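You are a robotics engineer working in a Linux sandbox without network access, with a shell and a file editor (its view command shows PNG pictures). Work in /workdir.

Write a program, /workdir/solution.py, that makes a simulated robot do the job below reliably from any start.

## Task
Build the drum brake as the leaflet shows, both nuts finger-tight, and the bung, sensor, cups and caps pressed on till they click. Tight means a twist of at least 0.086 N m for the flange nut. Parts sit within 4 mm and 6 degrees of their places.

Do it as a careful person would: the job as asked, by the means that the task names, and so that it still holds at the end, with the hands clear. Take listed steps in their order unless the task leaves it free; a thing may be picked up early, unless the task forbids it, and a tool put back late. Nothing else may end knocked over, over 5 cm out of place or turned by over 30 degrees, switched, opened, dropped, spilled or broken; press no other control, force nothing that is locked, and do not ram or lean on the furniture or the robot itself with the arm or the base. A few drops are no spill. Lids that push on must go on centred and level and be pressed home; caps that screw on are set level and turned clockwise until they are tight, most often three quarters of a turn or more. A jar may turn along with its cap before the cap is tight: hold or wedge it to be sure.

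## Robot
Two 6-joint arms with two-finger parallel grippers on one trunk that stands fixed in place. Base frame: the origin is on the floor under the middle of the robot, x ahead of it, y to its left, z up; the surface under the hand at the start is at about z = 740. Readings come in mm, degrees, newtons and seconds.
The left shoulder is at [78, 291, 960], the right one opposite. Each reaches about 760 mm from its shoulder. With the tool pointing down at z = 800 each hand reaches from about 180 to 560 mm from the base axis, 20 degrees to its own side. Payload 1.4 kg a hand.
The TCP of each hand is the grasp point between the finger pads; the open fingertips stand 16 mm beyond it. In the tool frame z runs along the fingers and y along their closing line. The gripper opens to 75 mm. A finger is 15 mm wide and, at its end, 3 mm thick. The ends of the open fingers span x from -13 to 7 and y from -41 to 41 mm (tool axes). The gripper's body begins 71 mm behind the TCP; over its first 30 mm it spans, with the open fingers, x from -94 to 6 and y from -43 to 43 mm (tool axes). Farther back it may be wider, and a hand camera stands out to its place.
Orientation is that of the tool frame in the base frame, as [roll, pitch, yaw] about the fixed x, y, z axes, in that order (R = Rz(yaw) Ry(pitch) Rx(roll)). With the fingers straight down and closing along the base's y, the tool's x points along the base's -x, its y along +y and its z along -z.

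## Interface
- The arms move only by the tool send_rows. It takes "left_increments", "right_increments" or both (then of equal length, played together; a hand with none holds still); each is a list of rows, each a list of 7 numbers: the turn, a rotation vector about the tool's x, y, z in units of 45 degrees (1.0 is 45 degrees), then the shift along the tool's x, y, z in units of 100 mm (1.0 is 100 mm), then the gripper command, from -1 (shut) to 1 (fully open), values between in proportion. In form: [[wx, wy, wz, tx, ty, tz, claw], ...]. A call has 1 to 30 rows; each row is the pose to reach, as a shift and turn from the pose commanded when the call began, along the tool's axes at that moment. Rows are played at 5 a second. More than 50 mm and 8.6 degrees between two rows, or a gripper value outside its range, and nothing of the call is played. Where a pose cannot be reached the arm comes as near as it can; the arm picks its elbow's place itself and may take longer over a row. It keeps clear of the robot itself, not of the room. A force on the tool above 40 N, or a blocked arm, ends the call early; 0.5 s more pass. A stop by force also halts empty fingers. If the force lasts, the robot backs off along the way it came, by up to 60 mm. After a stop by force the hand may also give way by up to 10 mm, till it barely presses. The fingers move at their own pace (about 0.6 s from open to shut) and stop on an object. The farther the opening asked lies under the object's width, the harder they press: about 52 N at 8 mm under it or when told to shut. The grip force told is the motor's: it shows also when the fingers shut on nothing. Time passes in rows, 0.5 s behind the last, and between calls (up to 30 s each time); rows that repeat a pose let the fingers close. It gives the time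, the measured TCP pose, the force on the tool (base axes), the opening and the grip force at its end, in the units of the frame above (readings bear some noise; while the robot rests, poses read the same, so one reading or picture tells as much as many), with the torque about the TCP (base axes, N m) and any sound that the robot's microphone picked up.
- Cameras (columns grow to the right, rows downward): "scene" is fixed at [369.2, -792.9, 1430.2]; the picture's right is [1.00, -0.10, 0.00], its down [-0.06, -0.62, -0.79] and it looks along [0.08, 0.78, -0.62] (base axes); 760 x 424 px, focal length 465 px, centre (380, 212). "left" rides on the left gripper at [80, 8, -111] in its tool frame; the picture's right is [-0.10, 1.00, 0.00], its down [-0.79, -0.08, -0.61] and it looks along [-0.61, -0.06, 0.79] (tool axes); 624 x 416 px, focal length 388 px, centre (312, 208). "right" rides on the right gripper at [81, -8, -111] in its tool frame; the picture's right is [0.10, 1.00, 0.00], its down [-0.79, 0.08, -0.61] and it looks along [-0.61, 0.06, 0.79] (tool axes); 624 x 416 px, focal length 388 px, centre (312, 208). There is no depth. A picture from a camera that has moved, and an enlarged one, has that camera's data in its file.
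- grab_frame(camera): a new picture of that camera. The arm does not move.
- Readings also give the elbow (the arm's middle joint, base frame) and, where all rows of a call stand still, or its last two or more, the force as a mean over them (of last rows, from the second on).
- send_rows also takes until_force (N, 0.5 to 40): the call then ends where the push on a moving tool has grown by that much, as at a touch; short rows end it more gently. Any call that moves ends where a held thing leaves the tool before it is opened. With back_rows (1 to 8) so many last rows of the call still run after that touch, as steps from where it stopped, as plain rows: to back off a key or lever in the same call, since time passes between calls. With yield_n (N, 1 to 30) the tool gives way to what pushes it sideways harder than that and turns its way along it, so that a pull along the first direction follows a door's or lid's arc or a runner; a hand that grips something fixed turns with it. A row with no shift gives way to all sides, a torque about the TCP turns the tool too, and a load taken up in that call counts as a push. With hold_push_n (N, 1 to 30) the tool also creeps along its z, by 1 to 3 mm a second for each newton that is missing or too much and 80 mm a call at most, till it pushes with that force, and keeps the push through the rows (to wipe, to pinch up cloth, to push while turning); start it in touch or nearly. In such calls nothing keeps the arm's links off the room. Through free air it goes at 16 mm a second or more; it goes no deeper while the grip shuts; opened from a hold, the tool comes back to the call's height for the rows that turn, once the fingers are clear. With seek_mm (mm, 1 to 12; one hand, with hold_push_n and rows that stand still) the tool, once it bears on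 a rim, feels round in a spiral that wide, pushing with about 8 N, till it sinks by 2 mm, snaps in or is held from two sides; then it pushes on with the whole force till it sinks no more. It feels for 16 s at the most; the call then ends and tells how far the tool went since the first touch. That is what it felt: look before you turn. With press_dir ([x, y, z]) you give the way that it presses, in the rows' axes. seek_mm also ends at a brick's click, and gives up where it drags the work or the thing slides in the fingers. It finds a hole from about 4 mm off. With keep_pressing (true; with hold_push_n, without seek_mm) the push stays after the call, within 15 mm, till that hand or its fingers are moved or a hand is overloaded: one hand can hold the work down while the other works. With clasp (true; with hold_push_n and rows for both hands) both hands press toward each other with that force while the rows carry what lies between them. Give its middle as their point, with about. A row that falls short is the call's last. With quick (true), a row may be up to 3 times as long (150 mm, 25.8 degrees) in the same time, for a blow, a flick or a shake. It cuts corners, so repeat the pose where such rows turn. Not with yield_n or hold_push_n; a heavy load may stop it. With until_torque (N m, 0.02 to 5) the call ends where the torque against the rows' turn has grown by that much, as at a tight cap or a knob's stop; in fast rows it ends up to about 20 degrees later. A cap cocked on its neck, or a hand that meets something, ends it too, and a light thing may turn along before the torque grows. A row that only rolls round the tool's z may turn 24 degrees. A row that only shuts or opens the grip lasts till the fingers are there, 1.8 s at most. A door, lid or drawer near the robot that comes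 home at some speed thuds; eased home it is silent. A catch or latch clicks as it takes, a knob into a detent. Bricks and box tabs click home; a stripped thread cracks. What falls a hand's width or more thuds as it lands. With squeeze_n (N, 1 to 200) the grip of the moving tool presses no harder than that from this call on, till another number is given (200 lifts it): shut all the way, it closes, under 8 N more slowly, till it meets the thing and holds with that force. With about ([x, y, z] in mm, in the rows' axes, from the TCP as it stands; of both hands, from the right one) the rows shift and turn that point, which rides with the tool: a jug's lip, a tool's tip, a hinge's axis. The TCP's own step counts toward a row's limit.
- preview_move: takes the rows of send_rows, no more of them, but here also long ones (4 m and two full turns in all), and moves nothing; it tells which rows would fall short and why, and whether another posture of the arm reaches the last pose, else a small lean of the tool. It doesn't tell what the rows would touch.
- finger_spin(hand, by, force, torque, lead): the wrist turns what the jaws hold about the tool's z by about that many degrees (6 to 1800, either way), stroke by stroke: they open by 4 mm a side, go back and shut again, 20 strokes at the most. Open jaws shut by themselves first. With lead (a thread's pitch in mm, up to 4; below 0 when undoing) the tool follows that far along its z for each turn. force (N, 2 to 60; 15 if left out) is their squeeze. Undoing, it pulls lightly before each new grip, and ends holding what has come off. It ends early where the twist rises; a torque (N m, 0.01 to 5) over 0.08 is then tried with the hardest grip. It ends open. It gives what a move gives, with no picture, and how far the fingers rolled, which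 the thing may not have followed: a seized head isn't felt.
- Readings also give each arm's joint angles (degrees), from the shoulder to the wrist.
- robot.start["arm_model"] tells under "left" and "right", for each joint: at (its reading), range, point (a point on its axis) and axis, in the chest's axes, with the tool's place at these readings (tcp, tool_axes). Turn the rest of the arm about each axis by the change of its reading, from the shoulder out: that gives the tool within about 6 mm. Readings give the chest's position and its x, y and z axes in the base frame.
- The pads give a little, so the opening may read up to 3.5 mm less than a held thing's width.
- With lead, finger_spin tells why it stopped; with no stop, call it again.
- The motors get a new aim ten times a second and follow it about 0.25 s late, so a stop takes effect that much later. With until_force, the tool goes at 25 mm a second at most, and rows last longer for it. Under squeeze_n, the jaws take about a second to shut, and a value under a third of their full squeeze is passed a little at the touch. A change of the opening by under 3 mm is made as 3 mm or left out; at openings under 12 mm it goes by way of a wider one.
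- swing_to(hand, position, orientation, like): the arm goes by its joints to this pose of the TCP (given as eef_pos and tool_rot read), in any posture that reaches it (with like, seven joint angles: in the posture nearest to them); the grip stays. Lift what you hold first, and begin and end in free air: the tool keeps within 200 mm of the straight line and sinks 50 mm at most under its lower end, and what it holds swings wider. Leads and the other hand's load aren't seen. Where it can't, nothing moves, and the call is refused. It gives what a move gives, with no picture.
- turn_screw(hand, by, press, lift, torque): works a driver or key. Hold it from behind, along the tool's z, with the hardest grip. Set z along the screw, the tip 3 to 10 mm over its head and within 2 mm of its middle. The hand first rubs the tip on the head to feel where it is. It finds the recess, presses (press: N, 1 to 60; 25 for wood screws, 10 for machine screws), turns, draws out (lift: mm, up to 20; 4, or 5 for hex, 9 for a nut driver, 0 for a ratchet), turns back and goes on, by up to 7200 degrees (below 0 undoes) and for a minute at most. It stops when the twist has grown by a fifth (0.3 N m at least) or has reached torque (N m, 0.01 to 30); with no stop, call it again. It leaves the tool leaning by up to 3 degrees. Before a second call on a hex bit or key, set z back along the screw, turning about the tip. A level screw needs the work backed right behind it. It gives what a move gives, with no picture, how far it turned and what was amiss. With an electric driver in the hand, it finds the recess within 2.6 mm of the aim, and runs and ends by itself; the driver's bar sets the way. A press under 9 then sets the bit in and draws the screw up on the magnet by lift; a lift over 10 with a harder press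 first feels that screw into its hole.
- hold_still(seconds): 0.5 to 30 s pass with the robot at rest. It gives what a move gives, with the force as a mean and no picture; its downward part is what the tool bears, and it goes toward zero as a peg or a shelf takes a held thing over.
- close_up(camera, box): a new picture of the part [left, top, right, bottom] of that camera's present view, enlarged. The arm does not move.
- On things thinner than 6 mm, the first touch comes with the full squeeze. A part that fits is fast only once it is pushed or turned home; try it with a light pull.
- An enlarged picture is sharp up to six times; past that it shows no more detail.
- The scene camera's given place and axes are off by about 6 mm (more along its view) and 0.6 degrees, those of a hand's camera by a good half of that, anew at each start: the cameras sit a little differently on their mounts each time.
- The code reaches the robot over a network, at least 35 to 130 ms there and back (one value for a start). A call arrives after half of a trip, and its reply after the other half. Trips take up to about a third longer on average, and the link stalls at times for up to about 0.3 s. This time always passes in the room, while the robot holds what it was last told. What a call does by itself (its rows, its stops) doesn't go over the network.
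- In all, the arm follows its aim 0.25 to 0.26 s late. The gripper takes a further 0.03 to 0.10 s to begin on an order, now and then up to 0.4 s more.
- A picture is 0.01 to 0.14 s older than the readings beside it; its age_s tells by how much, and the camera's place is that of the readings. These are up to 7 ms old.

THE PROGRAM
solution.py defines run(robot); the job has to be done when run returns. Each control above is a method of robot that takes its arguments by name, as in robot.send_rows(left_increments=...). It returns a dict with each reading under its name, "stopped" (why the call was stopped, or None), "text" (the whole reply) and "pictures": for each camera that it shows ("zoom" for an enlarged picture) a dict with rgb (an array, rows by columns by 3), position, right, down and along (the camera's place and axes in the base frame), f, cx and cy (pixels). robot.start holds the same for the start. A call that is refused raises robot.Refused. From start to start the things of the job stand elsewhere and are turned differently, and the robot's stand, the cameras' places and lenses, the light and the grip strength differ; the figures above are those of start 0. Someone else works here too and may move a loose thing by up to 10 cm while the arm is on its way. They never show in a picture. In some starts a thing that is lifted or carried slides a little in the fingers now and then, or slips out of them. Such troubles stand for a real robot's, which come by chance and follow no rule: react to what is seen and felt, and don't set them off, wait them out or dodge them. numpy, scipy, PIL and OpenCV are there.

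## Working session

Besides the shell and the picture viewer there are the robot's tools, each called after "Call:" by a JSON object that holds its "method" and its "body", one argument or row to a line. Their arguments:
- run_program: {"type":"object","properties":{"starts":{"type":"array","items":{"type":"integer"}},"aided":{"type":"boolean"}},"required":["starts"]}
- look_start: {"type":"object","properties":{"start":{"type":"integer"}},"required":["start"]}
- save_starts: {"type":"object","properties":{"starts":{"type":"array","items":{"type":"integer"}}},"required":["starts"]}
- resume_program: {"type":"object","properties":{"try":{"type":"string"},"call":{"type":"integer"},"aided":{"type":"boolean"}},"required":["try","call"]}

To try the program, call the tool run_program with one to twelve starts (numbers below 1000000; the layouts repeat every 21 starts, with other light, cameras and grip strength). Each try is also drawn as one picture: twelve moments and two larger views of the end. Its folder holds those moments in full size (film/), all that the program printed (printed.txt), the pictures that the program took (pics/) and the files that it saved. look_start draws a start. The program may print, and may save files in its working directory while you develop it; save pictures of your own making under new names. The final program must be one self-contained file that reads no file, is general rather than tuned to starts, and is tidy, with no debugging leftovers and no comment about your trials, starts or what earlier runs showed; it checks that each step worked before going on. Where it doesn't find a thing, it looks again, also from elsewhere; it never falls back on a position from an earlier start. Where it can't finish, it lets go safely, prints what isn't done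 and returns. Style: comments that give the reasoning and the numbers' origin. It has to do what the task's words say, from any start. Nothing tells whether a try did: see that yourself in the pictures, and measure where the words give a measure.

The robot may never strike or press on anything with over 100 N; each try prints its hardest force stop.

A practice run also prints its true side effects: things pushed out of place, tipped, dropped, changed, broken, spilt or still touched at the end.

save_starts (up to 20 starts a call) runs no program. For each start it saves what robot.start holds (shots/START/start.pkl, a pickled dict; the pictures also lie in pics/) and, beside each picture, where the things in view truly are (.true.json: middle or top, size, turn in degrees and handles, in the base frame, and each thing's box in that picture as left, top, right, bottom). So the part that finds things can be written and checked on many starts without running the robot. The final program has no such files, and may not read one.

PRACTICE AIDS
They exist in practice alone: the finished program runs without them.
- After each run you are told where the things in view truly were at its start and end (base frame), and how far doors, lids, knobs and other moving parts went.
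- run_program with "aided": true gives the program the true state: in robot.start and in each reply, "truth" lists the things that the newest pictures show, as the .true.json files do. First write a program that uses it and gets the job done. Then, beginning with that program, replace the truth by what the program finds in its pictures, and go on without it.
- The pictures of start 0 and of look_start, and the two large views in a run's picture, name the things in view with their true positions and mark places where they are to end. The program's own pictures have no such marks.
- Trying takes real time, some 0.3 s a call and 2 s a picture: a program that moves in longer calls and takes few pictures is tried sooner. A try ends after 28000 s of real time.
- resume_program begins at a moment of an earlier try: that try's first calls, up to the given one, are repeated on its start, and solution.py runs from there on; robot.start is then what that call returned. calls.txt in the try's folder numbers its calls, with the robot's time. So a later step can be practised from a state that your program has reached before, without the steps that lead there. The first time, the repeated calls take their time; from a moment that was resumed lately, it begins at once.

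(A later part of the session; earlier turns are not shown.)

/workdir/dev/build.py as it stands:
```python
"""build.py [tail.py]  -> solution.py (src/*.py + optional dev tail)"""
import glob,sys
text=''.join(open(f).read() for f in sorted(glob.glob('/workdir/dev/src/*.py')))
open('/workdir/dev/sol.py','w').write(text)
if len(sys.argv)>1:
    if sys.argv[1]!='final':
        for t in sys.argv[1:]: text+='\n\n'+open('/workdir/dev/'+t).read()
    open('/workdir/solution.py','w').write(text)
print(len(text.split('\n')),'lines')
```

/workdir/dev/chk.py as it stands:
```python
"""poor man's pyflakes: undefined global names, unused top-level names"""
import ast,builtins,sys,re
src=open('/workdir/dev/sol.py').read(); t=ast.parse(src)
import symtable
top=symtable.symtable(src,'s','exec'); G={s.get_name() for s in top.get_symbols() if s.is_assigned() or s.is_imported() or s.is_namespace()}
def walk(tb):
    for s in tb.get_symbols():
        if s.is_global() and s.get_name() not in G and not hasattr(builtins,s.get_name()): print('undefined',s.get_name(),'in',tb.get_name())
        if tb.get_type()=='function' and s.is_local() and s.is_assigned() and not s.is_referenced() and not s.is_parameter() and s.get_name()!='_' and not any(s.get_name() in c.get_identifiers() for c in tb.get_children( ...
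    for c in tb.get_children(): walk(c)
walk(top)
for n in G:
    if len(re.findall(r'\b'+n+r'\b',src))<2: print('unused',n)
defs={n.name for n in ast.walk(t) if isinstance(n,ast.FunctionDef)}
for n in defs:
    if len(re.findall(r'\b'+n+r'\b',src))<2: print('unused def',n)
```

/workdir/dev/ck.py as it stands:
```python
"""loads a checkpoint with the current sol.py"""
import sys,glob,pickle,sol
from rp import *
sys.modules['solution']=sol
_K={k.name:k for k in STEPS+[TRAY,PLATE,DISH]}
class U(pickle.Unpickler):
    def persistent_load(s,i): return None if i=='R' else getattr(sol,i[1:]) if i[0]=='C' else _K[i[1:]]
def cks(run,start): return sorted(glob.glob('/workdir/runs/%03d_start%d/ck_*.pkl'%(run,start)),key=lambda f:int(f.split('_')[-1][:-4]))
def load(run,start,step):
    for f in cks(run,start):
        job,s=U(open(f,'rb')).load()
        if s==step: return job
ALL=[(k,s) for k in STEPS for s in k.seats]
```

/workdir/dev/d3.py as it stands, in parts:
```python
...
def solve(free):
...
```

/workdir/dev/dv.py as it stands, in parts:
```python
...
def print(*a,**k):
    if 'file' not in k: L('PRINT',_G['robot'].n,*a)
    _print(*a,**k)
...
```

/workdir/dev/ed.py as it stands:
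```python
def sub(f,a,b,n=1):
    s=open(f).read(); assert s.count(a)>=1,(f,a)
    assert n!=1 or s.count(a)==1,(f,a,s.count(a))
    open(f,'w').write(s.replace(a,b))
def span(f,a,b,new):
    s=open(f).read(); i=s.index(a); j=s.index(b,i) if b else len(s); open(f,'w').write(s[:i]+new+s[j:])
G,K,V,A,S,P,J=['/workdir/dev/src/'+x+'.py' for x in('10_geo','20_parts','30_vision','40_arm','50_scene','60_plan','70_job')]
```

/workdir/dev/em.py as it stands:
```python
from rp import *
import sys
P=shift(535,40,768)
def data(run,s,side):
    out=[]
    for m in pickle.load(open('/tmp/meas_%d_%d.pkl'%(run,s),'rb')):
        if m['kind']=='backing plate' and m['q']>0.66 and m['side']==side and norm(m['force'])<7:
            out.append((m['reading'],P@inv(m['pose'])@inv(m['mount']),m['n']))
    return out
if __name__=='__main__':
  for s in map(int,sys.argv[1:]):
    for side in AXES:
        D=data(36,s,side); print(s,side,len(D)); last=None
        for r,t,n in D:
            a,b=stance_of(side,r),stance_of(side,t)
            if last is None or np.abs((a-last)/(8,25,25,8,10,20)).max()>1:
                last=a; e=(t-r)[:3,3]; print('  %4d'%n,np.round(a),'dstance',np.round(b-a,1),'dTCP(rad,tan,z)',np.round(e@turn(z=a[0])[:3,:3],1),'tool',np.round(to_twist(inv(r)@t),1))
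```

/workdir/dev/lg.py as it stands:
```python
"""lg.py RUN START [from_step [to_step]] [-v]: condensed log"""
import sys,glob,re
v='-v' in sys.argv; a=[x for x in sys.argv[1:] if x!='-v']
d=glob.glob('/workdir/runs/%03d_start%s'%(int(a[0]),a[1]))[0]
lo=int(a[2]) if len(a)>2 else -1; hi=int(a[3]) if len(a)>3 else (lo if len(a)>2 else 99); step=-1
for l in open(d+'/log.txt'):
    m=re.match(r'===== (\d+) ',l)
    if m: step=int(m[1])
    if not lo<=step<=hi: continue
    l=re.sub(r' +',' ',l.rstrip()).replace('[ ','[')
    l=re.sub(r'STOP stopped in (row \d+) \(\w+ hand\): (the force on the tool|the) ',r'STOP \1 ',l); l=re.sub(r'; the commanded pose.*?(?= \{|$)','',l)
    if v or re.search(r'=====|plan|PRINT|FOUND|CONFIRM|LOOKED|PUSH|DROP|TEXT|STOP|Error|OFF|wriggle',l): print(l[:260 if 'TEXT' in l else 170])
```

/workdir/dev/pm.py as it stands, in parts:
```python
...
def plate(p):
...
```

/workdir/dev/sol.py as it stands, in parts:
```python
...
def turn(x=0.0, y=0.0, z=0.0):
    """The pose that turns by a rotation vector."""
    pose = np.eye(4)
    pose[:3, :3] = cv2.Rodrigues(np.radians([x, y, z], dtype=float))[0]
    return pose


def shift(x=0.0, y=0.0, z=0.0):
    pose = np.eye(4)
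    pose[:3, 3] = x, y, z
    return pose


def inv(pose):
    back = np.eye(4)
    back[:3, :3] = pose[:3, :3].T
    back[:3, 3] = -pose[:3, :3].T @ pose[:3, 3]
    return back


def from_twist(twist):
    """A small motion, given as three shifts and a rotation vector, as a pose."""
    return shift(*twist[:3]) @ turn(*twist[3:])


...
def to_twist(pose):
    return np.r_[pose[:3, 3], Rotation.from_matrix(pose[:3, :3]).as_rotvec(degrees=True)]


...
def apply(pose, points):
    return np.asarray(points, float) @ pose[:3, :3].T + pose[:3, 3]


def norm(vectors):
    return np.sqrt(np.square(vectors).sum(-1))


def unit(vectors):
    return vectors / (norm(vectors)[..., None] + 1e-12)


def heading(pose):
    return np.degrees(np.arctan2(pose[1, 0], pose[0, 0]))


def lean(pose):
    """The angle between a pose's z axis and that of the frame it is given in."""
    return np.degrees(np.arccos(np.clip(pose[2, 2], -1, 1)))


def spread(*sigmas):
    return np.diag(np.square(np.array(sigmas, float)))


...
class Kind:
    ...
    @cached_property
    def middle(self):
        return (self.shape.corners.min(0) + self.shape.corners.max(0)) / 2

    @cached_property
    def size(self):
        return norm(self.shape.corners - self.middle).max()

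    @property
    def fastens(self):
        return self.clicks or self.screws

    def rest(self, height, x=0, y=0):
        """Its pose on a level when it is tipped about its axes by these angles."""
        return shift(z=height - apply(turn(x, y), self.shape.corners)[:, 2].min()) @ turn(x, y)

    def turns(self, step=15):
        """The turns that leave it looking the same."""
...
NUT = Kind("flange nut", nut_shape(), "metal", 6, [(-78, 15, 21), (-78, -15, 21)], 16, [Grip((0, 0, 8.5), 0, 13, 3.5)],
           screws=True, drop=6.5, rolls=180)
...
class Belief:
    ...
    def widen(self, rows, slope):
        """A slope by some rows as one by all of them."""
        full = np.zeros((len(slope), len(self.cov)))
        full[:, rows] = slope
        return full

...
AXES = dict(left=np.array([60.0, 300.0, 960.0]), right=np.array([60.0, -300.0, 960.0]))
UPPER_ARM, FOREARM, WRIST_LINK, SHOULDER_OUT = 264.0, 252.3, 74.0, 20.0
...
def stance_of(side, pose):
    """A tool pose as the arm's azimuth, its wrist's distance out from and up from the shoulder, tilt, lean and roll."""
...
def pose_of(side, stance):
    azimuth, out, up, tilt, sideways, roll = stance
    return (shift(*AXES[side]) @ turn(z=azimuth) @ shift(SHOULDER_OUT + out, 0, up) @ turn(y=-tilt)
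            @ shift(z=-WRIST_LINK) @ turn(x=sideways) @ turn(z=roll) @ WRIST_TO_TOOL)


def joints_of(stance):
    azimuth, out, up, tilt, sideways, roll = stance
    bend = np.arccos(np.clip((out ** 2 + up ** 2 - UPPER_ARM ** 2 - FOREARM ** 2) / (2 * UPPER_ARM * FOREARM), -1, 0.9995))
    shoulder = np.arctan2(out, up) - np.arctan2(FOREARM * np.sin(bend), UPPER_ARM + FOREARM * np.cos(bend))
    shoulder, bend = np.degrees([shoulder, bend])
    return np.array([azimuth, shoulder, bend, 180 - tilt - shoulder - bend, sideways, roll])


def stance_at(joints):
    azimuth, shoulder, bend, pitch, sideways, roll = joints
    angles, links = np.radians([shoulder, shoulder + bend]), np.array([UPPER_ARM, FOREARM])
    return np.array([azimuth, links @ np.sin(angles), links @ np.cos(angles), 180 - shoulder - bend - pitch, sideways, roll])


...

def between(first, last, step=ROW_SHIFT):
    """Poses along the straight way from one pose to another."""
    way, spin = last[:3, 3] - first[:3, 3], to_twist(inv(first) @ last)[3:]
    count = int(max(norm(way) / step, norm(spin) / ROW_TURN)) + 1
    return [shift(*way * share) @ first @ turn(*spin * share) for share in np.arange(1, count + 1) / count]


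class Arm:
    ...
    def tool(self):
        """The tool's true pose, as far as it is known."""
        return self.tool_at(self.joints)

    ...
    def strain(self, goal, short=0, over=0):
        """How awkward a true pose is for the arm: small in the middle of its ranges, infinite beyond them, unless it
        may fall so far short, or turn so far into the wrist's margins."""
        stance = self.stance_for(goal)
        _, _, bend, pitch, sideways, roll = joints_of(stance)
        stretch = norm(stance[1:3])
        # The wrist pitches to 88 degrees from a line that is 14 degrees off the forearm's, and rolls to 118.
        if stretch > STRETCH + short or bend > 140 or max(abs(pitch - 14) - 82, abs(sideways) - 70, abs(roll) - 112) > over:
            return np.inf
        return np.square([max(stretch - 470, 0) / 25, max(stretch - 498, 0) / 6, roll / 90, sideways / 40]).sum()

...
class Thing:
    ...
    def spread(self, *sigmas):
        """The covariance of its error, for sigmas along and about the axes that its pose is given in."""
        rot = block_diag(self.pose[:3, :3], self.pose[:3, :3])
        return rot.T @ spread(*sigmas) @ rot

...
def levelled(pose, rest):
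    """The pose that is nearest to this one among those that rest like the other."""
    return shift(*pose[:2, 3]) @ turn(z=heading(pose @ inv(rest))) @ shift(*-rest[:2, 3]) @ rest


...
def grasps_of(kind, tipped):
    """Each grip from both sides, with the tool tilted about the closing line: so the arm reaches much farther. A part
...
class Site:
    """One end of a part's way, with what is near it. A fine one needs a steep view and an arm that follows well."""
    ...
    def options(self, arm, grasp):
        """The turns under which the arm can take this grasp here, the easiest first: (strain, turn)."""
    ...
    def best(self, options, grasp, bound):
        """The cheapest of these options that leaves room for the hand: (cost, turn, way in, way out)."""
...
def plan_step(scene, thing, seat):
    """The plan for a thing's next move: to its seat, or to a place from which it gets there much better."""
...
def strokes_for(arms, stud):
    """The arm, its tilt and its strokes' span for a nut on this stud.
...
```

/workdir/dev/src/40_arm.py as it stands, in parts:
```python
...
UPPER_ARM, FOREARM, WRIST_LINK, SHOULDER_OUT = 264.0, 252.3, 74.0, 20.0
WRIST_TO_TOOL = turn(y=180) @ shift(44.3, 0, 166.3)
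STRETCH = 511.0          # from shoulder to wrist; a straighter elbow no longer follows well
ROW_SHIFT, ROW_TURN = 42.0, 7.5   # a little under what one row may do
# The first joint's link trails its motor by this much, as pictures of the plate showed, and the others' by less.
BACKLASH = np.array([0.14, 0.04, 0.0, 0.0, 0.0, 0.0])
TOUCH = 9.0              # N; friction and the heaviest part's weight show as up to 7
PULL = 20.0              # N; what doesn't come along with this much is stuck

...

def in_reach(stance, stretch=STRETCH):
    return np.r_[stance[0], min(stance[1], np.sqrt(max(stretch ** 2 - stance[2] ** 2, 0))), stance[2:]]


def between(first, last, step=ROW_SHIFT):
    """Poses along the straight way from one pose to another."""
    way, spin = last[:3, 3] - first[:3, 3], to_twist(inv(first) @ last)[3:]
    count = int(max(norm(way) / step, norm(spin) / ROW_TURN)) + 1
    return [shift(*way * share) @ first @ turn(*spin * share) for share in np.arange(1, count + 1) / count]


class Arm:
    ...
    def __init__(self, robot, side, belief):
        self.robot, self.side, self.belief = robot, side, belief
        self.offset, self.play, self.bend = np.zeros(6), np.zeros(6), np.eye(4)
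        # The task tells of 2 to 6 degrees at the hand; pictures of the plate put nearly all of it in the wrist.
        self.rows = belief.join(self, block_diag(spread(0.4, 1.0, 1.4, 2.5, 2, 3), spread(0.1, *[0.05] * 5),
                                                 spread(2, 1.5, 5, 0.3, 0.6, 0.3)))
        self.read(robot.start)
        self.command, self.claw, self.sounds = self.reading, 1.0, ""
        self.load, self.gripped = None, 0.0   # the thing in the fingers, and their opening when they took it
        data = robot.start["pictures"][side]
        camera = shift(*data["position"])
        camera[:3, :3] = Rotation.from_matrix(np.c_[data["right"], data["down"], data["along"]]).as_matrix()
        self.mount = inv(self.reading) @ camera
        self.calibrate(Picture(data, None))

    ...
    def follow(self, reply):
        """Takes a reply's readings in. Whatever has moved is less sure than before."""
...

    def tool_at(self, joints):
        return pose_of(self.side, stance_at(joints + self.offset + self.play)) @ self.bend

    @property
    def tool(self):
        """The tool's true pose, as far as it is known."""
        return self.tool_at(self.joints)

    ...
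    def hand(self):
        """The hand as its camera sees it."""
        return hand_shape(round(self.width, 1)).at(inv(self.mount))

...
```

```bash
cd /workdir/dev; cat /tmp/r1.txt /tmp/r2.txt | grep measures; cat > em2.py <<'E'
from em import *
from scipy.optimize import least_squares
def model(side,r,p,nonlin=True):
    j=joints_of(stance_of(side,r)); c=p[6:9]
    st=stance_at(j+p[:6]); res=np.zeros(3)
    if nonlin:
        cr=c@turn(z=j[0])[:3,:3]; s0=stance_at(j)
        J=np.array([(stance_at(j+d)-s0)[1:3]/0.01 for d in 0.01*np.eye(6)[1:3]]).T
        dq=np.linalg.solve(J,cr[[0,2]])
        e=(stance_at(j+np.r_[0,dq,0,0,0])-s0)[1:3]-cr[[0,2]]
        st=st+np.r_[0,e,0,0,0]
    return shift(*c)@pose_of(side,st)@from_twist(p[9:15])
def fit(side,D,sig,nonlin=True):
    def f(p):
        r=np.array([to_twist(inv(model(side,r,p,nonlin))@t) for r,t,n in D])/(1,1,.5,.3,.3,.3)
        return np.r_[r.ravel(),p/sig]
    s=least_squares(f,np.zeros(15),loss='soft_l1')
    r=np.array([to_twist(inv(model(side,r,s.x,nonlin))@t) for r,t,n in D])
    return s.x,np.sqrt((r**2).mean(0)),s.cost
if __name__=='__main__':
  for s in map(int,sys.argv[1:]):
    for side in AXES:
        D=data(36,s,side)
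        for name,sig,nl in (('old',[2,2,2,5,5,5,.01,.01,.01,2,2,5,.3,.6,.3],0),('lin',[.3,.3,.3,5,5,5,30,30,30,2,2,5,.3,.6,.3],0),('new',[.3,.3,.3,5,5,5,30,30,30,2,2,5,.3,.6,.3],1)):
            p,r,c=fit(side,D,np.array(sig),nl)
            if name=='new': print(s,side[0],len(D),'j',p[:6],'c',p[6:9],'b',p[9:].round(1),'rms',r.round(1),'cost',*cs,int(c))
            elif name=='old': cs=[int(c)]
            else: cs+=[int(c)]
E
python3 em2.py 33 37 36 27
```

```text
564 measures
452 measures
33 l 92 j [-0.87  0.09  0.09  7.01  0.25  0.59] c [28.78  5.34 -7.19] b [-0.7 -0.2 -5.1 -0.4 -0.3  0. ] rms [0.7 0.7 0.7 0.1 0.2 0.1] cost 555 148 129
33 r 25 j [-0.22  0.53  0.07 -3.88  0.8   3.03] c [-14.11   1.91   5.4 ] b [ 0.3 -0.3 -4.2  0.2 -0.5 -0. ] rms [0.9 1.  0.5 0.2 0.1 0.1] cost 92 40 37
37 l 67 j [-0.03  0.28  0.17 -0.65  1.08  2.09] c [-2.23 -0.81  0.3 ] b [-0.5 -0.  -4.2 -0.5 -0.2 -0. ] rms [0.8 1.1 0.7 0.2 0.2 0.1] cost 109 106 106
37 r 28 j [ 0.69  0.61  0.1   4.66 -2.24 -0.83] c [21.31  0.07 -2.4 ] b [-1.1 -0.2 -4.9 -0.1  0.3  0. ] rms [0.8 1.  0.9 0.3 0.2 0.1] cost 124 64 60Traceback (most recent call last):
  File "/workdir/dev/em2.py", line 23, in <module>
    D=data(36,s,side)
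  File "/workdir/dev/em.py", line 6, in data
    for m in pickle.load(open('/tmp/meas_%d_%d.pkl'%(run,s),'rb')):
                         ~~~~^^^^^^^^^^^^^^^^^^^^^^^^^^^^^^^^^^^^
FileNotFoundError: [Errno 2] No such file or directory: '/tmp/meas_36_36.pkl'
```

```bash
sleep 200; cd /workdir/dev; cat /tmp/r1.txt /tmp/r2.txt | grep measures; ls /tmp/meas_36*; pgrep -af replay
```

```text
564 measures
469 measures
482 measures
452 measures
482 measures
/tmp/meas_36_27.pkl
/tmp/meas_36_28.pkl
/tmp/meas_36_33.pkl
/tmp/meas_36_36.pkl
/tmp/meas_36_37.pkl
5420 timeout 560 python3 replay.py 36 32
```

```bash
cd /workdir/dev; (timeout 560 python3 replay.py 36 29 > /tmp/r3.txt 2>&1 &); python3 em2.py 36 27 28; sleep 200; cat /tmp/r2.txt /tmp/r3.txt | grep measures;  python3 em2.py 32 29
```

```text
36 l 88 j [ 0.21  0.55  0.17  3.27 -0.37 -1.49] c [15.1   0.22  1.45] b [-0.9 -0.1 -2.1 -0.3 -0.2  0. ] rms [0.7 0.8 0.6 0.2 0.2 0.2] cost 325 132 120
36 r 35 j [-0.22  0.34  0.1   1.85  0.14  1.89] c [ 8.44  1.92 -2.93] b [-1.   0.2 -5.9  0.  -0.6 -0. ] rms [0.9 1.1 0.8 0.2 0.1 0.1] cost 91 59 60
27 l 82 j [-0.77  0.04  0.08  0.63  1.96 -3.21] c [ 3.85 -2.27 -3.82] b [-0.9  0.2 -5.5 -0.5 -0.2  0. ] rms [0.7 0.8 0.7 0.2 0.2 0.2] cost 137 118 117
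27 r 22 j [-0.57  0.31  0.03 -3.96  1.59  3.08] c [-15.11   1.49   1.34] b [-0.4  0.5 -4.7  0.2 -0.3 -0. ] rms [0.8 0.7 0.7 0.1 0.2 0.1] cost 112 34 32
28 l 85 j [ 0.21  0.03  0.02  1.36 -0.23  5.05] c [ 4.6   3.08 -4.1 ] b [-0.9 -0.1 -4.5 -0.5 -0.2 -0. ] rms [0.6 0.8 0.7 0.2 0.2 0.1] cost 140 115 115
28 r 33 j [ 0.13  0.35  0.18  1.21 -1.06  2.61] c [ 6.61  3.59 -2.74] b [-0.8 -0.3 -6.1  0.2 -0.5 -0. ] rms [0.9 1.2 0.7 0.2 0.1 0.1] cost 75 57 57
452 measures
482 measures
482 measures
32 l 90 j [-0.79  0.35  0.57 -0.84  2.98 -1.04] c [-0.78 -3.53  3.37] b [-0.5  0.  -2.8 -0.4 -0.1  0. ] rms [0.9 0.9 0.7 0.1 0.2 0.1] cost 149 138 138
32 r 26 j [ 0.01  0.41 -0.15 -0.94  0.97  0.65] c [-2.64 -3.12 -1.52] b [-1.2  0.2 -5.8 -0.1 -0.2 -0. ] rms [0.8 0.6 0.7 0.1 0.1 0.1] cost 46 33 33
29 l 67 j [ 0.35  0.38  0.17  0.96 -1.05  1.54] c [ 4.94  1.93 -1.43] b [-0.9 -0.1 -5.  -0.4 -0.1 -0. ] rms [0.6 0.9 0.6 0.2 0.2 0.1] cost 113 90 90
29 r 52 j [-0.14  0.22  0.1   2.75 -0.41 -1.11] c [ 9.84  0.72 -2.83] b [-1.2  0.3 -3.9  0.1 -0.2 -0. ] rms [1.  1.  0.6 0.1 0.2 0.1] cost 132 82 80
```

```bash
cd /workdir/dev; cat > em3.py <<'E'
from em import *
from scipy.optimize import least_squares
LEN=UPPER_ARM+FOREARM
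def model(side,j,p,mode):
    c=p[3]*np.array([4.19,0,-.77])+p[6:9]
    if mode==0: c=c+p[4]*np.array([0,-2.9,0])
    if mode==1: c=c+p[4]*np.array([0,-2.9,0])@turn(z=-j[0])[:3,:3]
    if mode==3: c=c+p[4]*np.array([0,-2.9,0])+p[5]*np.array([0,.77,0])
    if mode==4: c=c+p[4]*np.array([0,-2.9,0])+p[5]*np.array([0,-.77,0])
    st=stance_at(j+p[:6]); S=norm(st[1:3]); cs=(c@turn(z=j[0])[:3,:3])[[0,2]]@st[1:3]/S
    st[1:3]*=1-cs**2/(4*max(LEN-S,3))/S
    return shift(*c)@pose_of(side,st)@from_twist(p[9:15])
def fit(side,D,sig,mode):
    J=[(joints_of(stance_of(side,r)),t) for r,t,n in D]
    mean=np.r_[0,.3,.1,[0]*6,-.8,0,-4.6,0,-.2,0]
    def f(p):
        r=np.array([to_twist(inv(model(side,j,p,mode))@t) for j,t in J])/(1,1,.5,.3,.3,.3)*.5
        return np.r_[r.ravel(),(p-mean)/sig]
    s=least_squares(f,np.zeros(15))
    r=np.array([to_twist(inv(model(side,j,s.x,mode))@t) for j,t in J])
    return s.x,np.sqrt((r**2).mean(0)),s.cost
for s in (33,37,36,27,28,32,29):
    for side in AXES:
        D=data(36,s,side); D=D[::max(len(D)//30,1)]
        cs=[]
        for mode,b in ((0,30),(1,.01),(2,.01),(3,.01),(4,.01),(0,.01)):
            p,r,c=fit(side,D,np.array([.3,.3,.3,5,5,5,b,b,b,1,1,2,.3,.3,.3]),mode); cs.append(round(c,1))
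        print(s,side[0],'j',p[:6].round(1),'b',p[9:].round(1),'rms',r.round(1),'cost',*cs)
E
python3 em3.py
```

```text
33 l j [-0.2  0.2  0.6  6.4  0.2 -0. ] b [-0.3 -0.4 -5.4 -0.2 -0.3  0. ] rms [0.9 0.9 0.7 0.2 0.2 0.1] cost 17.7 20.6 20.4 21.5 21.4 21.5
33 r j [ 0.2  0.4 -0.6 -3.2  0.5  2.7] b [-0.3  0.2 -3.1  0.1 -0.5 -0. ] rms [1.1 1.4 0.6 0.3 0.2 0.1] cost 14.0 19.6 17.5 17.2 27.8 22.0
37 l j [ 0.3  0.4  0.2 -0.7  1.   1.8] b [-0.5 -0.4 -4.9 -0.4 -0.3  0. ] rms [1.  1.  0.7 0.2 0.2 0.1] cost 20.3 20.4 21.1 20.4 22.4 21.0
37 r j [ 0.   0.4  0.3  4.9 -2.1 -0.2] b [-1.1 -0.3 -5.5 -0.1  0.1  0. ] rms [1.1 1.4 0.8 0.2 0.3 0.2] cost 25.4 27.3 26.8 28.1 28.5 28.3
36 l j [ 0.1  0.3 -0.1  3.7 -0.3 -1.4] b [-1.1 -0.2 -3.5 -0.3 -0.2  0. ] rms [0.7 0.9 0.7 0.2 0.2 0.2] cost 21.8 22.8 22.9 22.9 23.5 22.9
36 r j [-0.1  0.5 -0.2  2.   0.1  1.7] b [-0.9  0.4 -4.1  0.1 -0.5 -0. ] rms [0.9 1.2 0.8 0.2 0.2 0.1] cost 24.9 26.5 26.2 25.6 28.4 26.7
27 l j [-0.3  0.4  0.   0.4  1.9 -3.6] b [-0.8  0.1 -4.7 -0.4 -0.3  0. ] rms [1.1 1.  0.7 0.2 0.1 0.2] cost 24.2 27.1 29.6 33.0 25.4 26.8
27 r j [-0.   0.5 -0.7 -3.4  1.3  2.5] b [-0.8  0.9 -1.6  0.1 -0.2 -0.1] rms [1.  1.5 0.8 0.2 0.2 0.1] cost 12.4 17.9 15.6 19.2 31.5 25.1
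28 l j [ 0.5  0.3  0.3  0.8 -0.3  4.8] b [-1.  -0.1 -4.6 -0.5 -0.3 -0. ] rms [0.7 0.8 0.7 0.2 0.2 0.1] cost 22.1 25.4 26.0 22.8 32.7 24.5
28 r j [ 0.1  0.6 -0.2  1.4 -1.1  2.6] b [-0.7  0.  -4.6  0.2 -0.5 -0. ] rms [1.  1.2 0.7 0.2 0.1 0.1] cost 22.1 24.6 28.2 23.3 25.8 23.7
32 l j [-0.2  0.2  0.4 -0.5  2.9 -1.5] b [-0.4 -0.1 -4.4 -0.4 -0.1  0. ] rms [1.2 1.1 0.8 0.2 0.2 0.1] cost 22.9 25.6 31.2 25.7 23.3 24.2
32 r j [-0.1  0.6 -0.4 -0.8  1.   0.7] b [-1.1  0.4 -4.2 -0.1 -0.2 -0. ] rms [0.9 0.6 0.6 0.1 0.1 0.1] cost 11.6 13.7 14.5 13.3 13.7 13.4
29 l j [ 0.2  0.4 -0.1  1.2 -1.   1.6] b [-0.8 -0.1 -3.9 -0.4 -0.2 -0. ] rms [0.6 0.9 0.6 0.2 0.2 0.1] cost 16.3 17.4 18.2 17.9 17.0 17.0
29 r j [-0.1  0.3  0.3  2.5 -0.4 -1.1] b [-1.1  0.1 -4.5  0.1 -0.2 -0. ] rms [1.  1.  0.6 0.2 0.2 0.1] cost 27.5 27.5 27.8 27.8 28.6 28.1
```

```bash
cd /workdir/dev; cp -r src src_bak36; grep -n "STRETCH\|in_reach" src/*.py; cat ed.py; python3 - <<'E'
from ed import *
sub(A,'''WRIST_TO_TOOL = turn(y=180) @ shift(44.3, 0, 166.3)
STRETCH = 511.0          # from shoulder to wrist; a straighter elbow no longer follows well
''','''WRIST_TO_TOOL = turn(y=180) @ shift(44.3, 0, 166.3)
STRAIGHT = UPPER_ARM + FOREARM
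STRETCH = 511.0          # from shoulder to wrist; a straighter elbow no longer follows well
# The wrist's pitch reads wrong by degrees, yet a hand that hangs straight down is about where it reads. So for each
# degree the wrist leads its reading by what that degree would cost such a hand.
LEAD = np.radians([WRIST_LINK + 166.3, 0, -44.3])
''')
span(A,'def in_reach(','def between(','')
sub(A,'block_diag(spread(0.4, 1.0, 1.4, 2.5, 2, 3),','block_diag(spread(0.6, 0.5, 0.6, 3.5, 2, 3),')
sub(A,'''    def tool_at(self, joints):
        return pose_of(self.side, stance_at(joints + self.offset + self.play)) @ self.bend
''','''    def lead(self, stance, offset):
        """The wrist's lead, and how much of it lies along the arm. The elbow has to make up that part, and pictures of
        the plate show it falling short by its square over four times the length that the arm has to spare."""
        along = apply(turn(z=stance[0]), (stance[1], 0, stance[2]))
        return LEAD * offset[3], abs(LEAD * offset[3] @ unit(along))

    def excess(self, stance):
        """How much longer a stance is than the arm should stretch. With less to spare, the hand would hardly follow."""
        return norm(stance[1:3]) - min(STRETCH, STRAIGHT - 0.8 * self.lead(stance, self.offset)[1])

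    def in_reach(self, stance, more=0.0):
        longest = norm(stance[1:3]) - self.excess(stance) + more
        return np.r_[stance[0], min(stance[1], np.sqrt(max(longest ** 2 - stance[2] ** 2, 0))), stance[2:]]

    def tool_with(self, offset):
        stance = stance_at(self.joints + offset + self.play)
        (lead, along), stretch = self.lead(stance, offset), norm(stance[1:3])
        stance[1:3] *= 1 - along ** 2 / (4 * max(STRAIGHT - stretch, 3)) / stretch
        return shift(*lead) @ pose_of(self.side, stance) @ self.bend
''')
sub(A,'return self.tool_at(self.joints)','return self.tool_with(self.offset)')
E
sed -n '/def slope/,/def strain/p' src/40_arm.py
```

```text
src/40_arm.py:45:STRETCH = 511.0          # from shoulder to wrist; a straighter elbow no longer follows well
src/40_arm.py:88:def in_reach(stance, stretch=STRETCH):
src/40_arm.py:178:        if stretch > STRETCH + short or bend > 140 or max(abs(pitch - 14) - 82, abs(sideways) - 70, abs(roll) - 112) > over:
src/40_arm.py:227:        return pose_of(self.side, in_reach(stance_of(self.side, aim), STRETCH + 4))
src/40_arm.py:294:            return in_reach(stance + (0, 0, max(clear - apply(pose_of(self.side, stance), body)[:, 2].min(), 0), 0, 0, 0))
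src/40_arm.py:299:        first, last = stance_of(self.side, self.command), in_reach(self.stance_for(goal))
def sub(f,a,b,n=1):
    s=open(f).read(); assert s.count(a)>=1,(f,a)
    assert n!=1 or s.count(a)==1,(f,a,s.count(a))
    open(f,'w').write(s.replace(a,b))
def span(f,a,b,new):
    s=open(f).read(); i=s.index(a); j=s.index(b,i) if b else len(s); open(f,'w').write(s[:i]+new+s[j:])
G,K,V,A,S,P,J=['/workdir/dev/src/'+x+'.py' for x in('10_geo','20_parts','30_vision','40_arm','50_scene','60_plan','70_job')]
    def slope(self):
        """How the tool's true pose changes with the filter's errors."""
        back = inv(self.tool)
        by_joint = np.array([to_twist(back @ self.tool_at(self.joints + step)) / 0.01 for step in 0.01 * np.eye(6)]).T
        return self.belief.widen(self.rows, np.c_[by_joint, by_joint, np.eye(6)])

    def stance_for(self, goal):
        """The stance that will be read when the tool truly is at the goal; longer than the arm if that is too far."""
        stance = stance_of(self.side, goal @ inv(self.bend))
        joints = joints_of(stance)
        return stance + stance_at(joints - self.offset) - stance_at(joints)

    def strain(self, goal, short=0, over=0):
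```

```bash
cd /workdir/dev; python3 - <<'E'
from ed import *
span(A,'    def lead(self, stance, offset):','    @property\n    def tool(self):','''    def excess(self, stance):
        """How much longer a stance is than this arm should stretch: with less to spare, the hand would hardly follow."""
        return norm(stance[1:3]) - min(STRETCH, STRAIGHT - 0.8 * lead_along(stance, self.offset))

    def in_reach(self, stance, more=0.0):
        longest = norm(stance[1:3]) - self.excess(stance) + more
        return np.r_[stance[0], min(stance[1], np.sqrt(max(longest ** 2 - stance[2] ** 2, 0))), stance[2:]]

    def tool_with(self, offset, play):
        stance = stance_at(self.joints + offset + play)
        loss = lead_along(stance, offset) ** 2 / (4 * max(STRAIGHT - norm(stance[1:3]), 3))
        return shift(*LEAD * offset[3]) @ pose_of(self.side, lengthened(stance, -loss)) @ self.bend

''')
sub(A,'return self.tool_with(self.offset)','return self.tool_with(self.offset, self.play)')
span(A,'        back = inv(self.tool)\n        by_joint','    def strain(','''        back = inv(self.tool)
        by_joint = [to_twist(back @ self.tool_with(self.offset + step[:6], self.play + step[6:])) for step in 0.01 * np.eye(12)]
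        return self.belief.widen(self.rows, np.c_[np.transpose(by_joint) / 0.01, np.eye(6)])

    def stance_for(self, goal):
        """The stance that will be read when the tool truly is at the goal; longer than the arm if that is too far."""
        stance = stance_of(self.side, shift(*-LEAD * self.offset[3]) @ goal @ inv(self.bend))
        lead = lead_along(stance, self.offset)
        spare = max(STRAIGHT - norm(stance[1:3]), 1.1 * lead)
        stance = lengthened(stance, (spare - np.sqrt(spare ** 2 - lead ** 2)) / 2)
        joints = joints_of(stance)
        return stance + stance_at(joints - self.offset) - stance_at(joints)

''')
sub(A,'def between(first','''def lengthened(stance, more):
    return np.r_[stance[0], stance[1:3] * (1 + more / norm(stance[1:3])), stance[3:]]


def lead_along(stance, offset):
    """The part of the wrist's lead that lies along the arm. A stretched elbow doesn't give all of it: pictures of the
    plate show the hand falling short by its square over four times the length that the arm has to spare."""
    return abs(offset[3] * (LEAD[::2] * (np.cos(np.radians(stance[0])), 1)) @ unit(stance[1:3]))


def between(first''')
sub(A,'''        stretch = norm(stance[1:3])
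        # The wrist''','''        excess = self.excess(stance)
        # The wrist''')
sub(A,'if stretch > STRETCH + short or bend','if excess > short or bend')
sub(A,'[max(stretch - 470, 0) / 25, max(stretch - 498, 0) / 6,','[max(excess + 41, 0) / 25, max(excess + 13, 0) / 6,')
sub(A,'in_reach(stance_of(self.side, aim), STRETCH + 4))','self.in_reach(stance_of(self.side, aim), 2))')
sub(A,'return in_reach(stance + (0, 0, max(clear - apply(pose_of(self.side, stance), body)[:, 2].min(), 0), 0, 0, 0))','''lift = max(clear - apply(pose_of(self.side, stance), body)[:, 2].min(), 0)
            return self.in_reach(stance + (0, 0, lift, 0, 0, 0))''')
sub(A,'stance_of(self.side, self.command), in_reach(','stance_of(self.side, self.command), self.in_reach(')
E
python3 build.py; python3 chk.py | head; cat > cv.py <<'E'
"""old checkpoints, moved into the true frame, for planning with the new arm model"""
from ck import *
RUNS={0:(30,0),1:(35,1),2:(35,2),3:(35,3),4:(31,4),5:(30,5),6:(36,27),7:(36,28),8:(36,29),9:(30,9),10:(31,10),11:(36,32),12:(36,33),13:(35,13),14:(35,14),15:(36,36),16:(36,37),17:(31,17),18:(35,18),19:(35,19)}
def conv(lay,step=0):
    run,s=RUNS[lay]; job=load(run,s,step); sc=job.scene
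    if not hasattr(sc,'failures'): sc.failures=[]
    T=shift(535,40,768)@inv(sc.plate.pose); T=levelled(T,np.eye(4))
    for t in sc.things: t.pose=T@t.pose
    for a in sc.arms:
        a.offset=np.r_[0,.3,0,a.offset[1:4].sum()-.4,a.offset[4:]]; a.bend=shift(-.8,0,-4.4)
    return job
E
cat > p7.py <<'E'
from cv import *
for lay in map(int,sys.argv[1:]):
    job=conv(lay); sc=job.scene; P=sc.plate.pose
    t0=time.time(); line='%.1f %.1f'%tuple(a.offset[3] for a in sc.arms)
    for k,seat in ALL:
        ts=[t for t in sc.things if t.kind is k and not t.seat]
        if not ts: line+=' |'+k.name[:5]+' missing'; continue
        goal=P@shift(*seat)@shift(z=k.drop)
        p,t=min(((plan_step(sc,t,goal),t) for t in ts),key=lambda x:x[0].cost if x[0] else 99)
        nm=' |'+k.name.split()[-1 if 'spring ' in k.name or 'cap' in k.name else 0][:3]; l=''
        st=lambda p,x:p.arm.excess(p.arm.stance_for(x@p.grasp.tool))
        if p and p.goal is not goal:
            l+=' %s%d>'%(p.arm.side[0],round(180-lean(p.grasp.tool)))+('(%d)'%st(p,p.start@p.first))*int(st(p,p.start@p.first)>-5); t.pose=p.goal; p=plan_step(sc,t,goal)
        if p:
            l+=' %s%d c%.0f'%(p.arm.side[0],round(180-lean(p.grasp.tool)),p.cost)+('!' if p.goal is not goal else '')+('(%d)'%st(p,p.start@p.first))*int(st(p,p.start@p.first)>-5)+('[%d]'%st(p,shift(z=k.travel)@goal@p.last))*int(st(p,shift(z=k.travel)@goal@p.last)>-5)
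        else: l+=' NONE(%d,%d,%d)'%(*t.pose[:2,3],heading(t.pose))
        if '(' in l or '[' in l or '!' in l or p.cost>7: line+=nm+l
        t.pose=P@shift(*seat); t.seat=seat
    sp=[strokes_for(sc.arms,P@shift(*s)) for s in NUT.seats]
    print(lay,'%.0fs'%(time.time()-t0),line,'NUT',*['%s%d/%d'%(a.side[0],t,s) for a,t,s in sp],flush=True)
E
(python3 p7.py 0 1 2 3 4 5 6 7 8 9 > /tmp/a.txt 2>&1 &) ; python3 p7.py 10 11 12 13 14 15 16 17 18 19 > /tmp/b.txt 2>&1; sleep 20; cat /tmp/a.txt /tmp/b.txt
```

```text
2090 lines
unused local section in band
unused local wire in spring_shape
unused local back in slope
unused local drawn_in in way_over
unused local tips in wishes
unused local wanted in search
unused local most in search
unused local middle in views
unused local arm in confirm
unused local with_tray in lose
0 71s -2.6 -2.1 |whe l45 c19[-3] |red r28> l32 c8 |cap r32 c8 NUT l0/60 l1/60
1 53s 1.6 -1.3 |red r52>(4) l28 c6 NUT l0/180 l0/180
2 60s 3.8 -1.4 NUT l0/180 l0/180
3 60s 3.5 -0.5 NUT l0/180 l0/180
4 59s 1.8 -2.6 NUT l0/180 l0/180
5 46s 0.7 2.5 |cov l8 c7 |cap r28 c7 NUT l0/180 l0/60
6 45s 0.1 -3.7 |red s missing |cap r32> l36 c7 NUT l0/180 l0/60
7 67s 1.0 1.4 |cap r28 c7 NUT l0/180 l0/60
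8 43s 1.0 2.7 |cap l32 c7 NUT l0/180 l0/60
10 45s 4.1 2.1 |cap r28 c7 NUT l0/180 l0/180
11 44s -0.7 -0.8 |red r36> l32 c7 |cap l36 c8 NUT l0/180 l0/60
12 65s 6.5 -3.3 NUT l0/180 l0/180
13 49s 2.3 0.8 NUT l0/180 l0/180
14 57s -1.9 -3.8 |whe l27 c8[-3] |red r40> l32 c8 |cap r8> l36 c8 NUT l0/180 l0/60
15 44s 3.6 2.1 NUT l0/180 l0/180
16 42s -0.2 5.4 |red NONE(759,-251,153) |cap r28 c7 NUT l0/180 l0/60
17 50s -1.7 4.2 |sen NONE(414,95,170) |whe l27 c7[-4] |red r40> l32 c8 |cap r28 c7 NUT l0/180 l0/60
18 51s 2.2 2.3 NUT l0/180 l0/180
19 60s 0.7 -0.2 |cap l0> l32 c7 NUT l0/180 l0/60
```

```bash
cd /workdir/dev; cat /tmp/a.txt | tail -1; cat > p8.py <<'E'
from cv import *
job=conv(7); sc=job.scene; P=sc.plate.pose
for off in map(float,sys.argv[1:]):
    job=conv(7); sc=job.scene
    for a in sc.arms: a.offset[3]=off; a.offset[4:]=0
    line='%.0f'%off
    for k,seat in ALL:
        t=[t for t in sc.things if t.kind is k and not t.seat][0]
        goal=P@shift(*seat)@shift(z=k.drop)
        site=Site(sc,t,goal,True); best=(np.inf,None,None)
        for arm in sc.arms:
            for g in sorted(grasps_of(k,False),key=lambda g:g.cost):
                if g.cost>=best[0]: break
                o=site.options(arm,g)
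                if o:
                    b=site.best(o,g,best[0]-g.cost)
                    if b[1] is not None: best=(b[0]+g.cost,arm,g,b[1])
        line+=' |'+k.name.split()[-1 if 'spring ' in k.name or 'cap' in k.name else 0][:3]
        line+=' %s%d c%.0f[%d]'%(best[1].side[0],round(180-lean(best[2].tool)),best[0],best[1].excess(best[1].stance_for(shift(z=k.travel)@goal@best[3]@best[2].tool))) if best[1] else ' NONE'
        t.pose=P@shift(*seat); t.seat=seat
    sp=[strokes_for(sc.arms,P@shift(*s)) for s in NUT.seats]
    print(line,'NUT',*['%s%d/%d'%(a.side[0],t,s) for a,t,s in sp],flush=True)
E
(python3 p8.py -6 -4 > /tmp/a.txt 2>&1 &) ; python3 p8.py -2.6 0 7 > /tmp/b.txt 2>&1; sleep 3; cat /tmp/a.txt /tmp/b.txt; python3 lg.py 031 17 0 0 | head -20
```

```text
9 44s -2.0 -1.0 |whe l27 c9[-1] |strut missing |red r24> l32 c8 |cap r32 c8 NUT l0/180 l0/60
-6 |sen l20 c1[-25] |bun l24 c3[-18] |anc l16 c1[-23] |whe NONE |lea l20 c2[-31] |tra r24 c4[-11] |cov l16 c3[-24] |fla l16 c1[-39] |fla l16 c1[-24] |hol l28 c6[-12] |hol r36 c9[-12] |cup l24 c3[-32] |cup r40 c5[-9] |paw l28 c4[-18] |han r36 c7[-20] |str l25 c3[-43] |red l40 c12[-17] |blu l20 c3[-32] |cap l32 c8[-15] |cap r40 c12[-20] NUT l3/60 l6/60
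-4 |sen l16 c1[-21] |bun l20 c2[-15] |anc l12 c1[-28] |whe l55 c29[0] |lea l16 c1[-30] |tra r20 c3[-11] |cov l12 c2[-28] |fla l12 c1[-37] |fla l16 c1[-37] |hol l20 c3[-9] |hol r28 c6[-4] |cup l20 c2[-20] |cup r28 c3[-15] |paw l24 c3[-15] |han r32 c5[-18] |str l27 c2[-31] |red l36 c10[-16] |blu l16 c3[-30] |cap l28 c7[-14] |cap l40 c10[-16] NUT l0/60 l3/60
-3 |sen l16 c0[-31] |bun l20 c1[-25] |anc l8 c1[-27] |whe l45 c17[-4] |lea l16 c1[-40] |tra r20 c2[-21] |cov l8 c2[-28] |fla l8 c1[-30] |fla l12 c1[-30] |hol l16 c3[-10] |hol r28 c5[-16] |cup l16 c2[-28] |cup r24 c3[-22] |paw l24 c2[-26] |han r28 c4[-10] |str l25 c2[-31] |red l32 c8[-10] |blu l16 c2[-39] |cap l28 c6[-25] |cap r32 c9[-11] NUT l0/60 l1/60
0 |sen l16 c0[-43] |bun l20 c1[-36] |anc l4 c0[-28] |whe l27 c4[-12] |lea l12 c1[-37] |tra r16 c2[-18] |cov l4 c2[-29] |fla l8 c1[-41] |fla l12 c1[-40] |hol l16 c2[-17] |hol r24 c3[-17] |cup l16 c1[-24] |cup r20 c2[-30] |paw l20 c1[-21] |han r28 c3[-22] |str l25 c2[-41] |red l32 c7[-22] |blu l12 c2[-34] |cap l24 c5[-21] |cap l36 c8[-20] NUT l0/180 l0/60
7 |sen l12 c0[-33] |bun l16 c1[-25] |anc l4 c0[-36] |whe l23 c3[-15] |lea l12 c1[-45] |tra r16 c1[-25] |cov l4 c2[-37] |fla l4 c1[-33] |fla l8 c1[-32] |hol l16 c1[-24] |hol r24 c3[-24] |cup l16 c1[-32] |cup r16 c2[-32] |paw l20 c1[-29] |han r24 c3[-11] |str l20 c2[-21] |red l28 c6[-12] |blu l12 c2[-42] |cap l28 c5[-14] |cap l32 c6[-9] NUT l0/180 l0/60
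===== 0 sensor
plan sensor [412.9 85.8 749.5] 169 90 NONE None
68 glide r by [-0.8 1.2 -15.0] miss [1.1 -1.1 12.0] 0.1 f[-0.1 0.5 1.9] w11.9 STOP row 3 changed by as much as was asked {'until_force': 6}
plan sensor [412.9 85.8 749.5] 169 90 left cost 2.6 lean 40 w19 in 0 out 0 (array([46.2, 21.9, 19.7]), array([-14.0, 37.9, -67.9])) (39, 39) RELAY [360.0 40.0]
 OFF [-144.2 -20.4 -14.1 -0.3 0.2 0.5]
85 glide l by [-0.3 -1.6 -15.8] miss [0.4 1.0 14.1] 0.9 f[0.7 -1.7 1.8] w17.3 STOP row 3 changed by as much as was asked {'until_force': 6}
plan sensor [360.4 41.7 740.1] -1 0 left cost 0.3 lean 16 w19 in 0 out 0 (array([15.9, -1.5, -5.3]), array([16.0, -0.9, -2.9])) (39, 39)
 OFF [0.5 -2.1 28.7 -0.7 -0.7 0.2]
 OFF [-1.5 0.2 13.9 0.1 0.2 -0.0]
102 wriggle l by [1.5 -0.2 -8.9] miss [0.0 -0.1 -1.2] 0.3 f[0.9 -1.3 0.6] w17.6
 OFF [0.2 -0.2 4.3 0.0 -0.1 0.1]
106 send l [503.0 58.6 798.7] r-5 tw-0.03 f[-4.1 2.6 19.6] w17.6 TEXT heard: snap
 OFF [0.3 -0.2 0.1 -0.1 -0.3 0.2]
 OFF [0.5 -0.2 0.2 -0.6 -1.0 0.3]
===== True [array([0.5, -0.2, 0.2, -0.6, -1.0, 0.3])]
```

```bash
cd /workdir/dev; python3 lg.py 036 29 3 3 -v | cut -c1-200 | tail -62; for d in /workdir/runs/03[0156]_start*; do grep -A400 '^===== 3 ' $d/log.txt | grep -m1 '^===== [TF]' ; done
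```

```text
143 glide l by [0.9 0.2 -21.6] miss [1.2 -0.1 -0.3] 0.2 f[-1.4 -0.1 1.2] w46.5 {'until_force': 9.0}
144 send l [397.8 197.7 774.4] r55 tw0.05 f[-1.2 -0.4 1.8] w25.1
PRINT 145 wheel cylinder: it has slipped out of the fingers
146 travel l by [-17.8 1.3 107.0] miss [0.2 -0.4 -0.6] 0.5 f[-2.4 0.4 -0.7] w0.0
 see backing pl q0.75 moved [-1.7 -0.0 -0.8 0.0 0.3 -0.0]
FOUND wheel cylinder [400.4 193.9 756.8] -33 1 score 0.64 rough
149 travel l by [-4.7 33.7 -30.4] miss [-1.9 -0.7 -1.3] 0.5 f[1.1 -0.3 -0.2] w0.0
 see backing pl q0.23
 see wheel cyli q0.72 moved [-3.6 2.1 4.1 -0.3 24.8 -0.7]
 OFF [-205.5 161.9 -26.3 6.3 23.1 -33.0]
151 travel l by [-16.0 -62.8 0.9] miss [0.4 -0.1 0.7] 0.6 f[-1.5 0.9 0.2] w0.0
 see backing pl q0.00
 see wheel cyli q0.65 moved [0.3 0.8 0.5 0.3 -0.1 0.9]
 OFF [-205.5 162.1 -26.1 6.7 22.8 -32.3]
CONFIRM wheel cylinder True [402.2 192.7 757.6] -33 24
LOOKED for wheel cylinder True calls 7 cpu 31
plan wheel cylinder [396.6 196.4 742.1] -33 24 left cost 2.9 lean 25 w26 in 0 out 0 (array([-17.1, -13.7, 61.1]), array([20.3, -14.6, 107.8])) (46, 46)
153 travel l by [54.3 27.9 -43.9] miss [-0.6 -0.5 2.7] 0.6 f[0.2 -0.8 1.3] w45.6
 see wheel cyli q0.69 moved [-3.1 -0.7 -0.1 -0.3 0.1 -0.2]
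155 glide l by [-8.7 -4.7 -35.3] miss [1.7 0.8 -2.6] 0.0 f[0.5 -0.2 1.2] w45.6
 see wheel cyli q0.69 moved [-0.1 1.1 -0.3 0.0 0.1 0.1]
157 glide l by [-1.8 0.2 -21.3] miss [-2.0 0.2 0.6] 0.1 f[0.9 0.9 -0.3] w45.6 {'until_force': 9.0}
158 glide l by [1.6 -0.2 -0.9] miss [1.2 -0.0 0.2] 0.2 f[-1.9 -0.3 0.5] w45.6
159 send l [406.0 192.4 774.0] r59 tw-0.00 f[-3.8 0.5 0.2] w25.1
160 glide l by [0.0 0.0 40.0] miss [2.1 0.7 -4.0] 0.5 f[-0.3 0.1 -3.4] w25.2 {'until_force': 20.0}
 see wheel cyli q0.78 moved [0.9 1.2 0.3 0.0 -0.1 0.2]
162 travel l by [188.8 -159.4 13.2] miss [-3.6 5.5 -5.7] 1.5 f[-4.6 1.1 -2.2] w25.2
 see backing pl q0.76 moved [4.7 -0.5 4.0 -0.6 -0.7 0.3]
 see wheel cyli q0.67
 OFF [-8.6 6.2 11.6 1.8 1.5 0.0]
164 glide l by [7.7 -5.2 -1.7] miss [0.5 0.5 1.4] 0.5 f[-4.0 1.6 -1.5] w25.2
 see backing pl q0.67 moved [-0.0 -1.8 1.2 -0.4 -0.1 -0.1]
 see wheel cyli q0.73
 OFF [0.5 2.6 10.2 0.8 0.1 -0.2]
166 wriggle l by [-0.6 -2.2 -9.2] miss [1.5 -1.0 1.7] 0.4 f[0.6 0.6 -0.6] w25.2
 see backing pl q0.62
 see wheel cyli q0.74
 OFF [1.3 -0.5 2.2 -0.1 0.1 0.2]
168 glide l by [-1.3 0.5 -0.2] miss [0.8 -0.8 -0.2] 0.3 f[2.9 -1.0 -0.5] w25.2 {'until_force': 12}
169 wriggle l by [-0.9 0.9 -3.8] miss [0.2 -1.5 3.0] 0.6 f[-1.3 0.7 0.6] w25.2
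 see backing pl q0.65 moved [-1.1 -1.0 -0.8 -0.1 0.2 -0.1]
 see wheel cyli q0.72
 OFF [1.5 -0.6 2.1 -0.7 -0.7 0.2]
171 wriggle l by [-1.1 0.2 -4.0] miss [1.0 -1.2 3.7] 1.0 f[3.0 2.5 4.6] w25.2
 see backing pl q0.64 moved [-0.6 -0.9 -0.2 -0.1 0.1 -0.1]
 see wheel cyli q0.74
 OFF [1.8 -0.7 2.1 -0.8 -0.5 0.0]
173 send l [598.4 33.6 802.8] r107 tw0.01 f[-4.1 1.9 -0.8] w25.2
174 wriggle l by [-1.4 0.1 -4.0] miss [1.3 -0.6 3.4] 0.4 f[-2.4 1.8 2.3] w25.2
 see backing pl q0.65
 see wheel cyli q0.74
 OFF [1.6 -0.6 2.2 -0.2 -0.1 -0.2]
 see backing pl q0.65
 see wheel cyli q0.74
 OFF [1.6 -0.6 2.2 -0.2 -0.1 -0.2]
177 send l [598.1 33.1 802.1] r107 tw-0.01 f[-3.5 0.7 0.8] w46.2
178 glide l by [0.0 0.0 45.0] miss [0.1 -1.1 -4.6] 0.2 f[-0.3 -0.4 -0.1] w46.2
 see backing pl q0.63
 see wheel cyli q0.72 moved [-0.3 0.3 1.3 0.2 2.1 0.0]
 OFF [1.3 -0.4 1.1 0.1 2.0 -0.2]
===== True [array([1.3, -0.4, 1.1, 0.1, 2.0, -0.2])]
#### ckpt call 179 step 4 t 424.5 cpu 145 rss 280
===== True [array([ 3.2, -2.4,  6.4, -0.7,  7.7,  0.8])]
===== True [array([-0.0, -0.2, -0.4,  0.4,  0.0,  0.1])]
===== True [array([-0.0, -0.3, -0.6,  0.4, -1.0, -0.2])]
===== True [array([ 1.2,  0.2,  1.0,  0.7, -5.2, -0.1])]
===== True [array([ 0.0, -0.4, -0.8,  0.4, -0.1,  0.2])]
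===== True [array([ 0.3,  0.3, -0.5,  0.5, -0.5,  0.2])]
===== True [array([ 0.2,  0.2,  1.9,  0.1, -4.8, -1.0])]
===== True [array([ 0.7, -0.2, -0.5,  0.4, -0.8, -0.1])]
===== True [array([ 0.2, -0.1, -0.6,  0.6, -1.7,  0.0])]
===== True [array([ 0.7, -0.1, -0.5,  0.2, -0.6,  0.2])]
===== True [array([ 0.9,  0.1, -0.5, -0.0, -1.7, -0.4])]
===== True [array([ 0.3,  0.3, -0.5,  0.4, -1.3, -0.1])]
===== True [array([-0.1,  0.2, -0.5,  0.7, -0.5,  0.1])]
===== True [array([ 0.5, -0.4, -0.7,  0.2, -0.2, -0.3])]
===== True [array([ 0.3, -0.1, -0.5,  0.2, -0.9,  0.5])]
===== True [array([ 0.2,  0.0, -0.6, -0.2, -1.0, -0.1])]
===== True [array([ 0.6,  0.3, -0.5,  0.5, -0.8, -0.6])]
===== True [array([ 0.3, -0.2, -0.6,  0.3, -0.8,  0.2])]
===== True [array([ 1.3, -0.4,  1.1,  0.1,  2.0, -0.2])]
===== True [array([ 0.7,  0.1, -0.4,  0.5, -1.2, -0.0])]
===== True [array([ 0.2, -0.3, -0.5,  0.9, -1.3, -0.2])]
===== True [array([ 0.8, -0.5, -0.6,  0.4, -0.9, -0.2])]
===== True [array([ 0.4,  0.1, -0.7,  0.4, -1.0, -0.1])]
```

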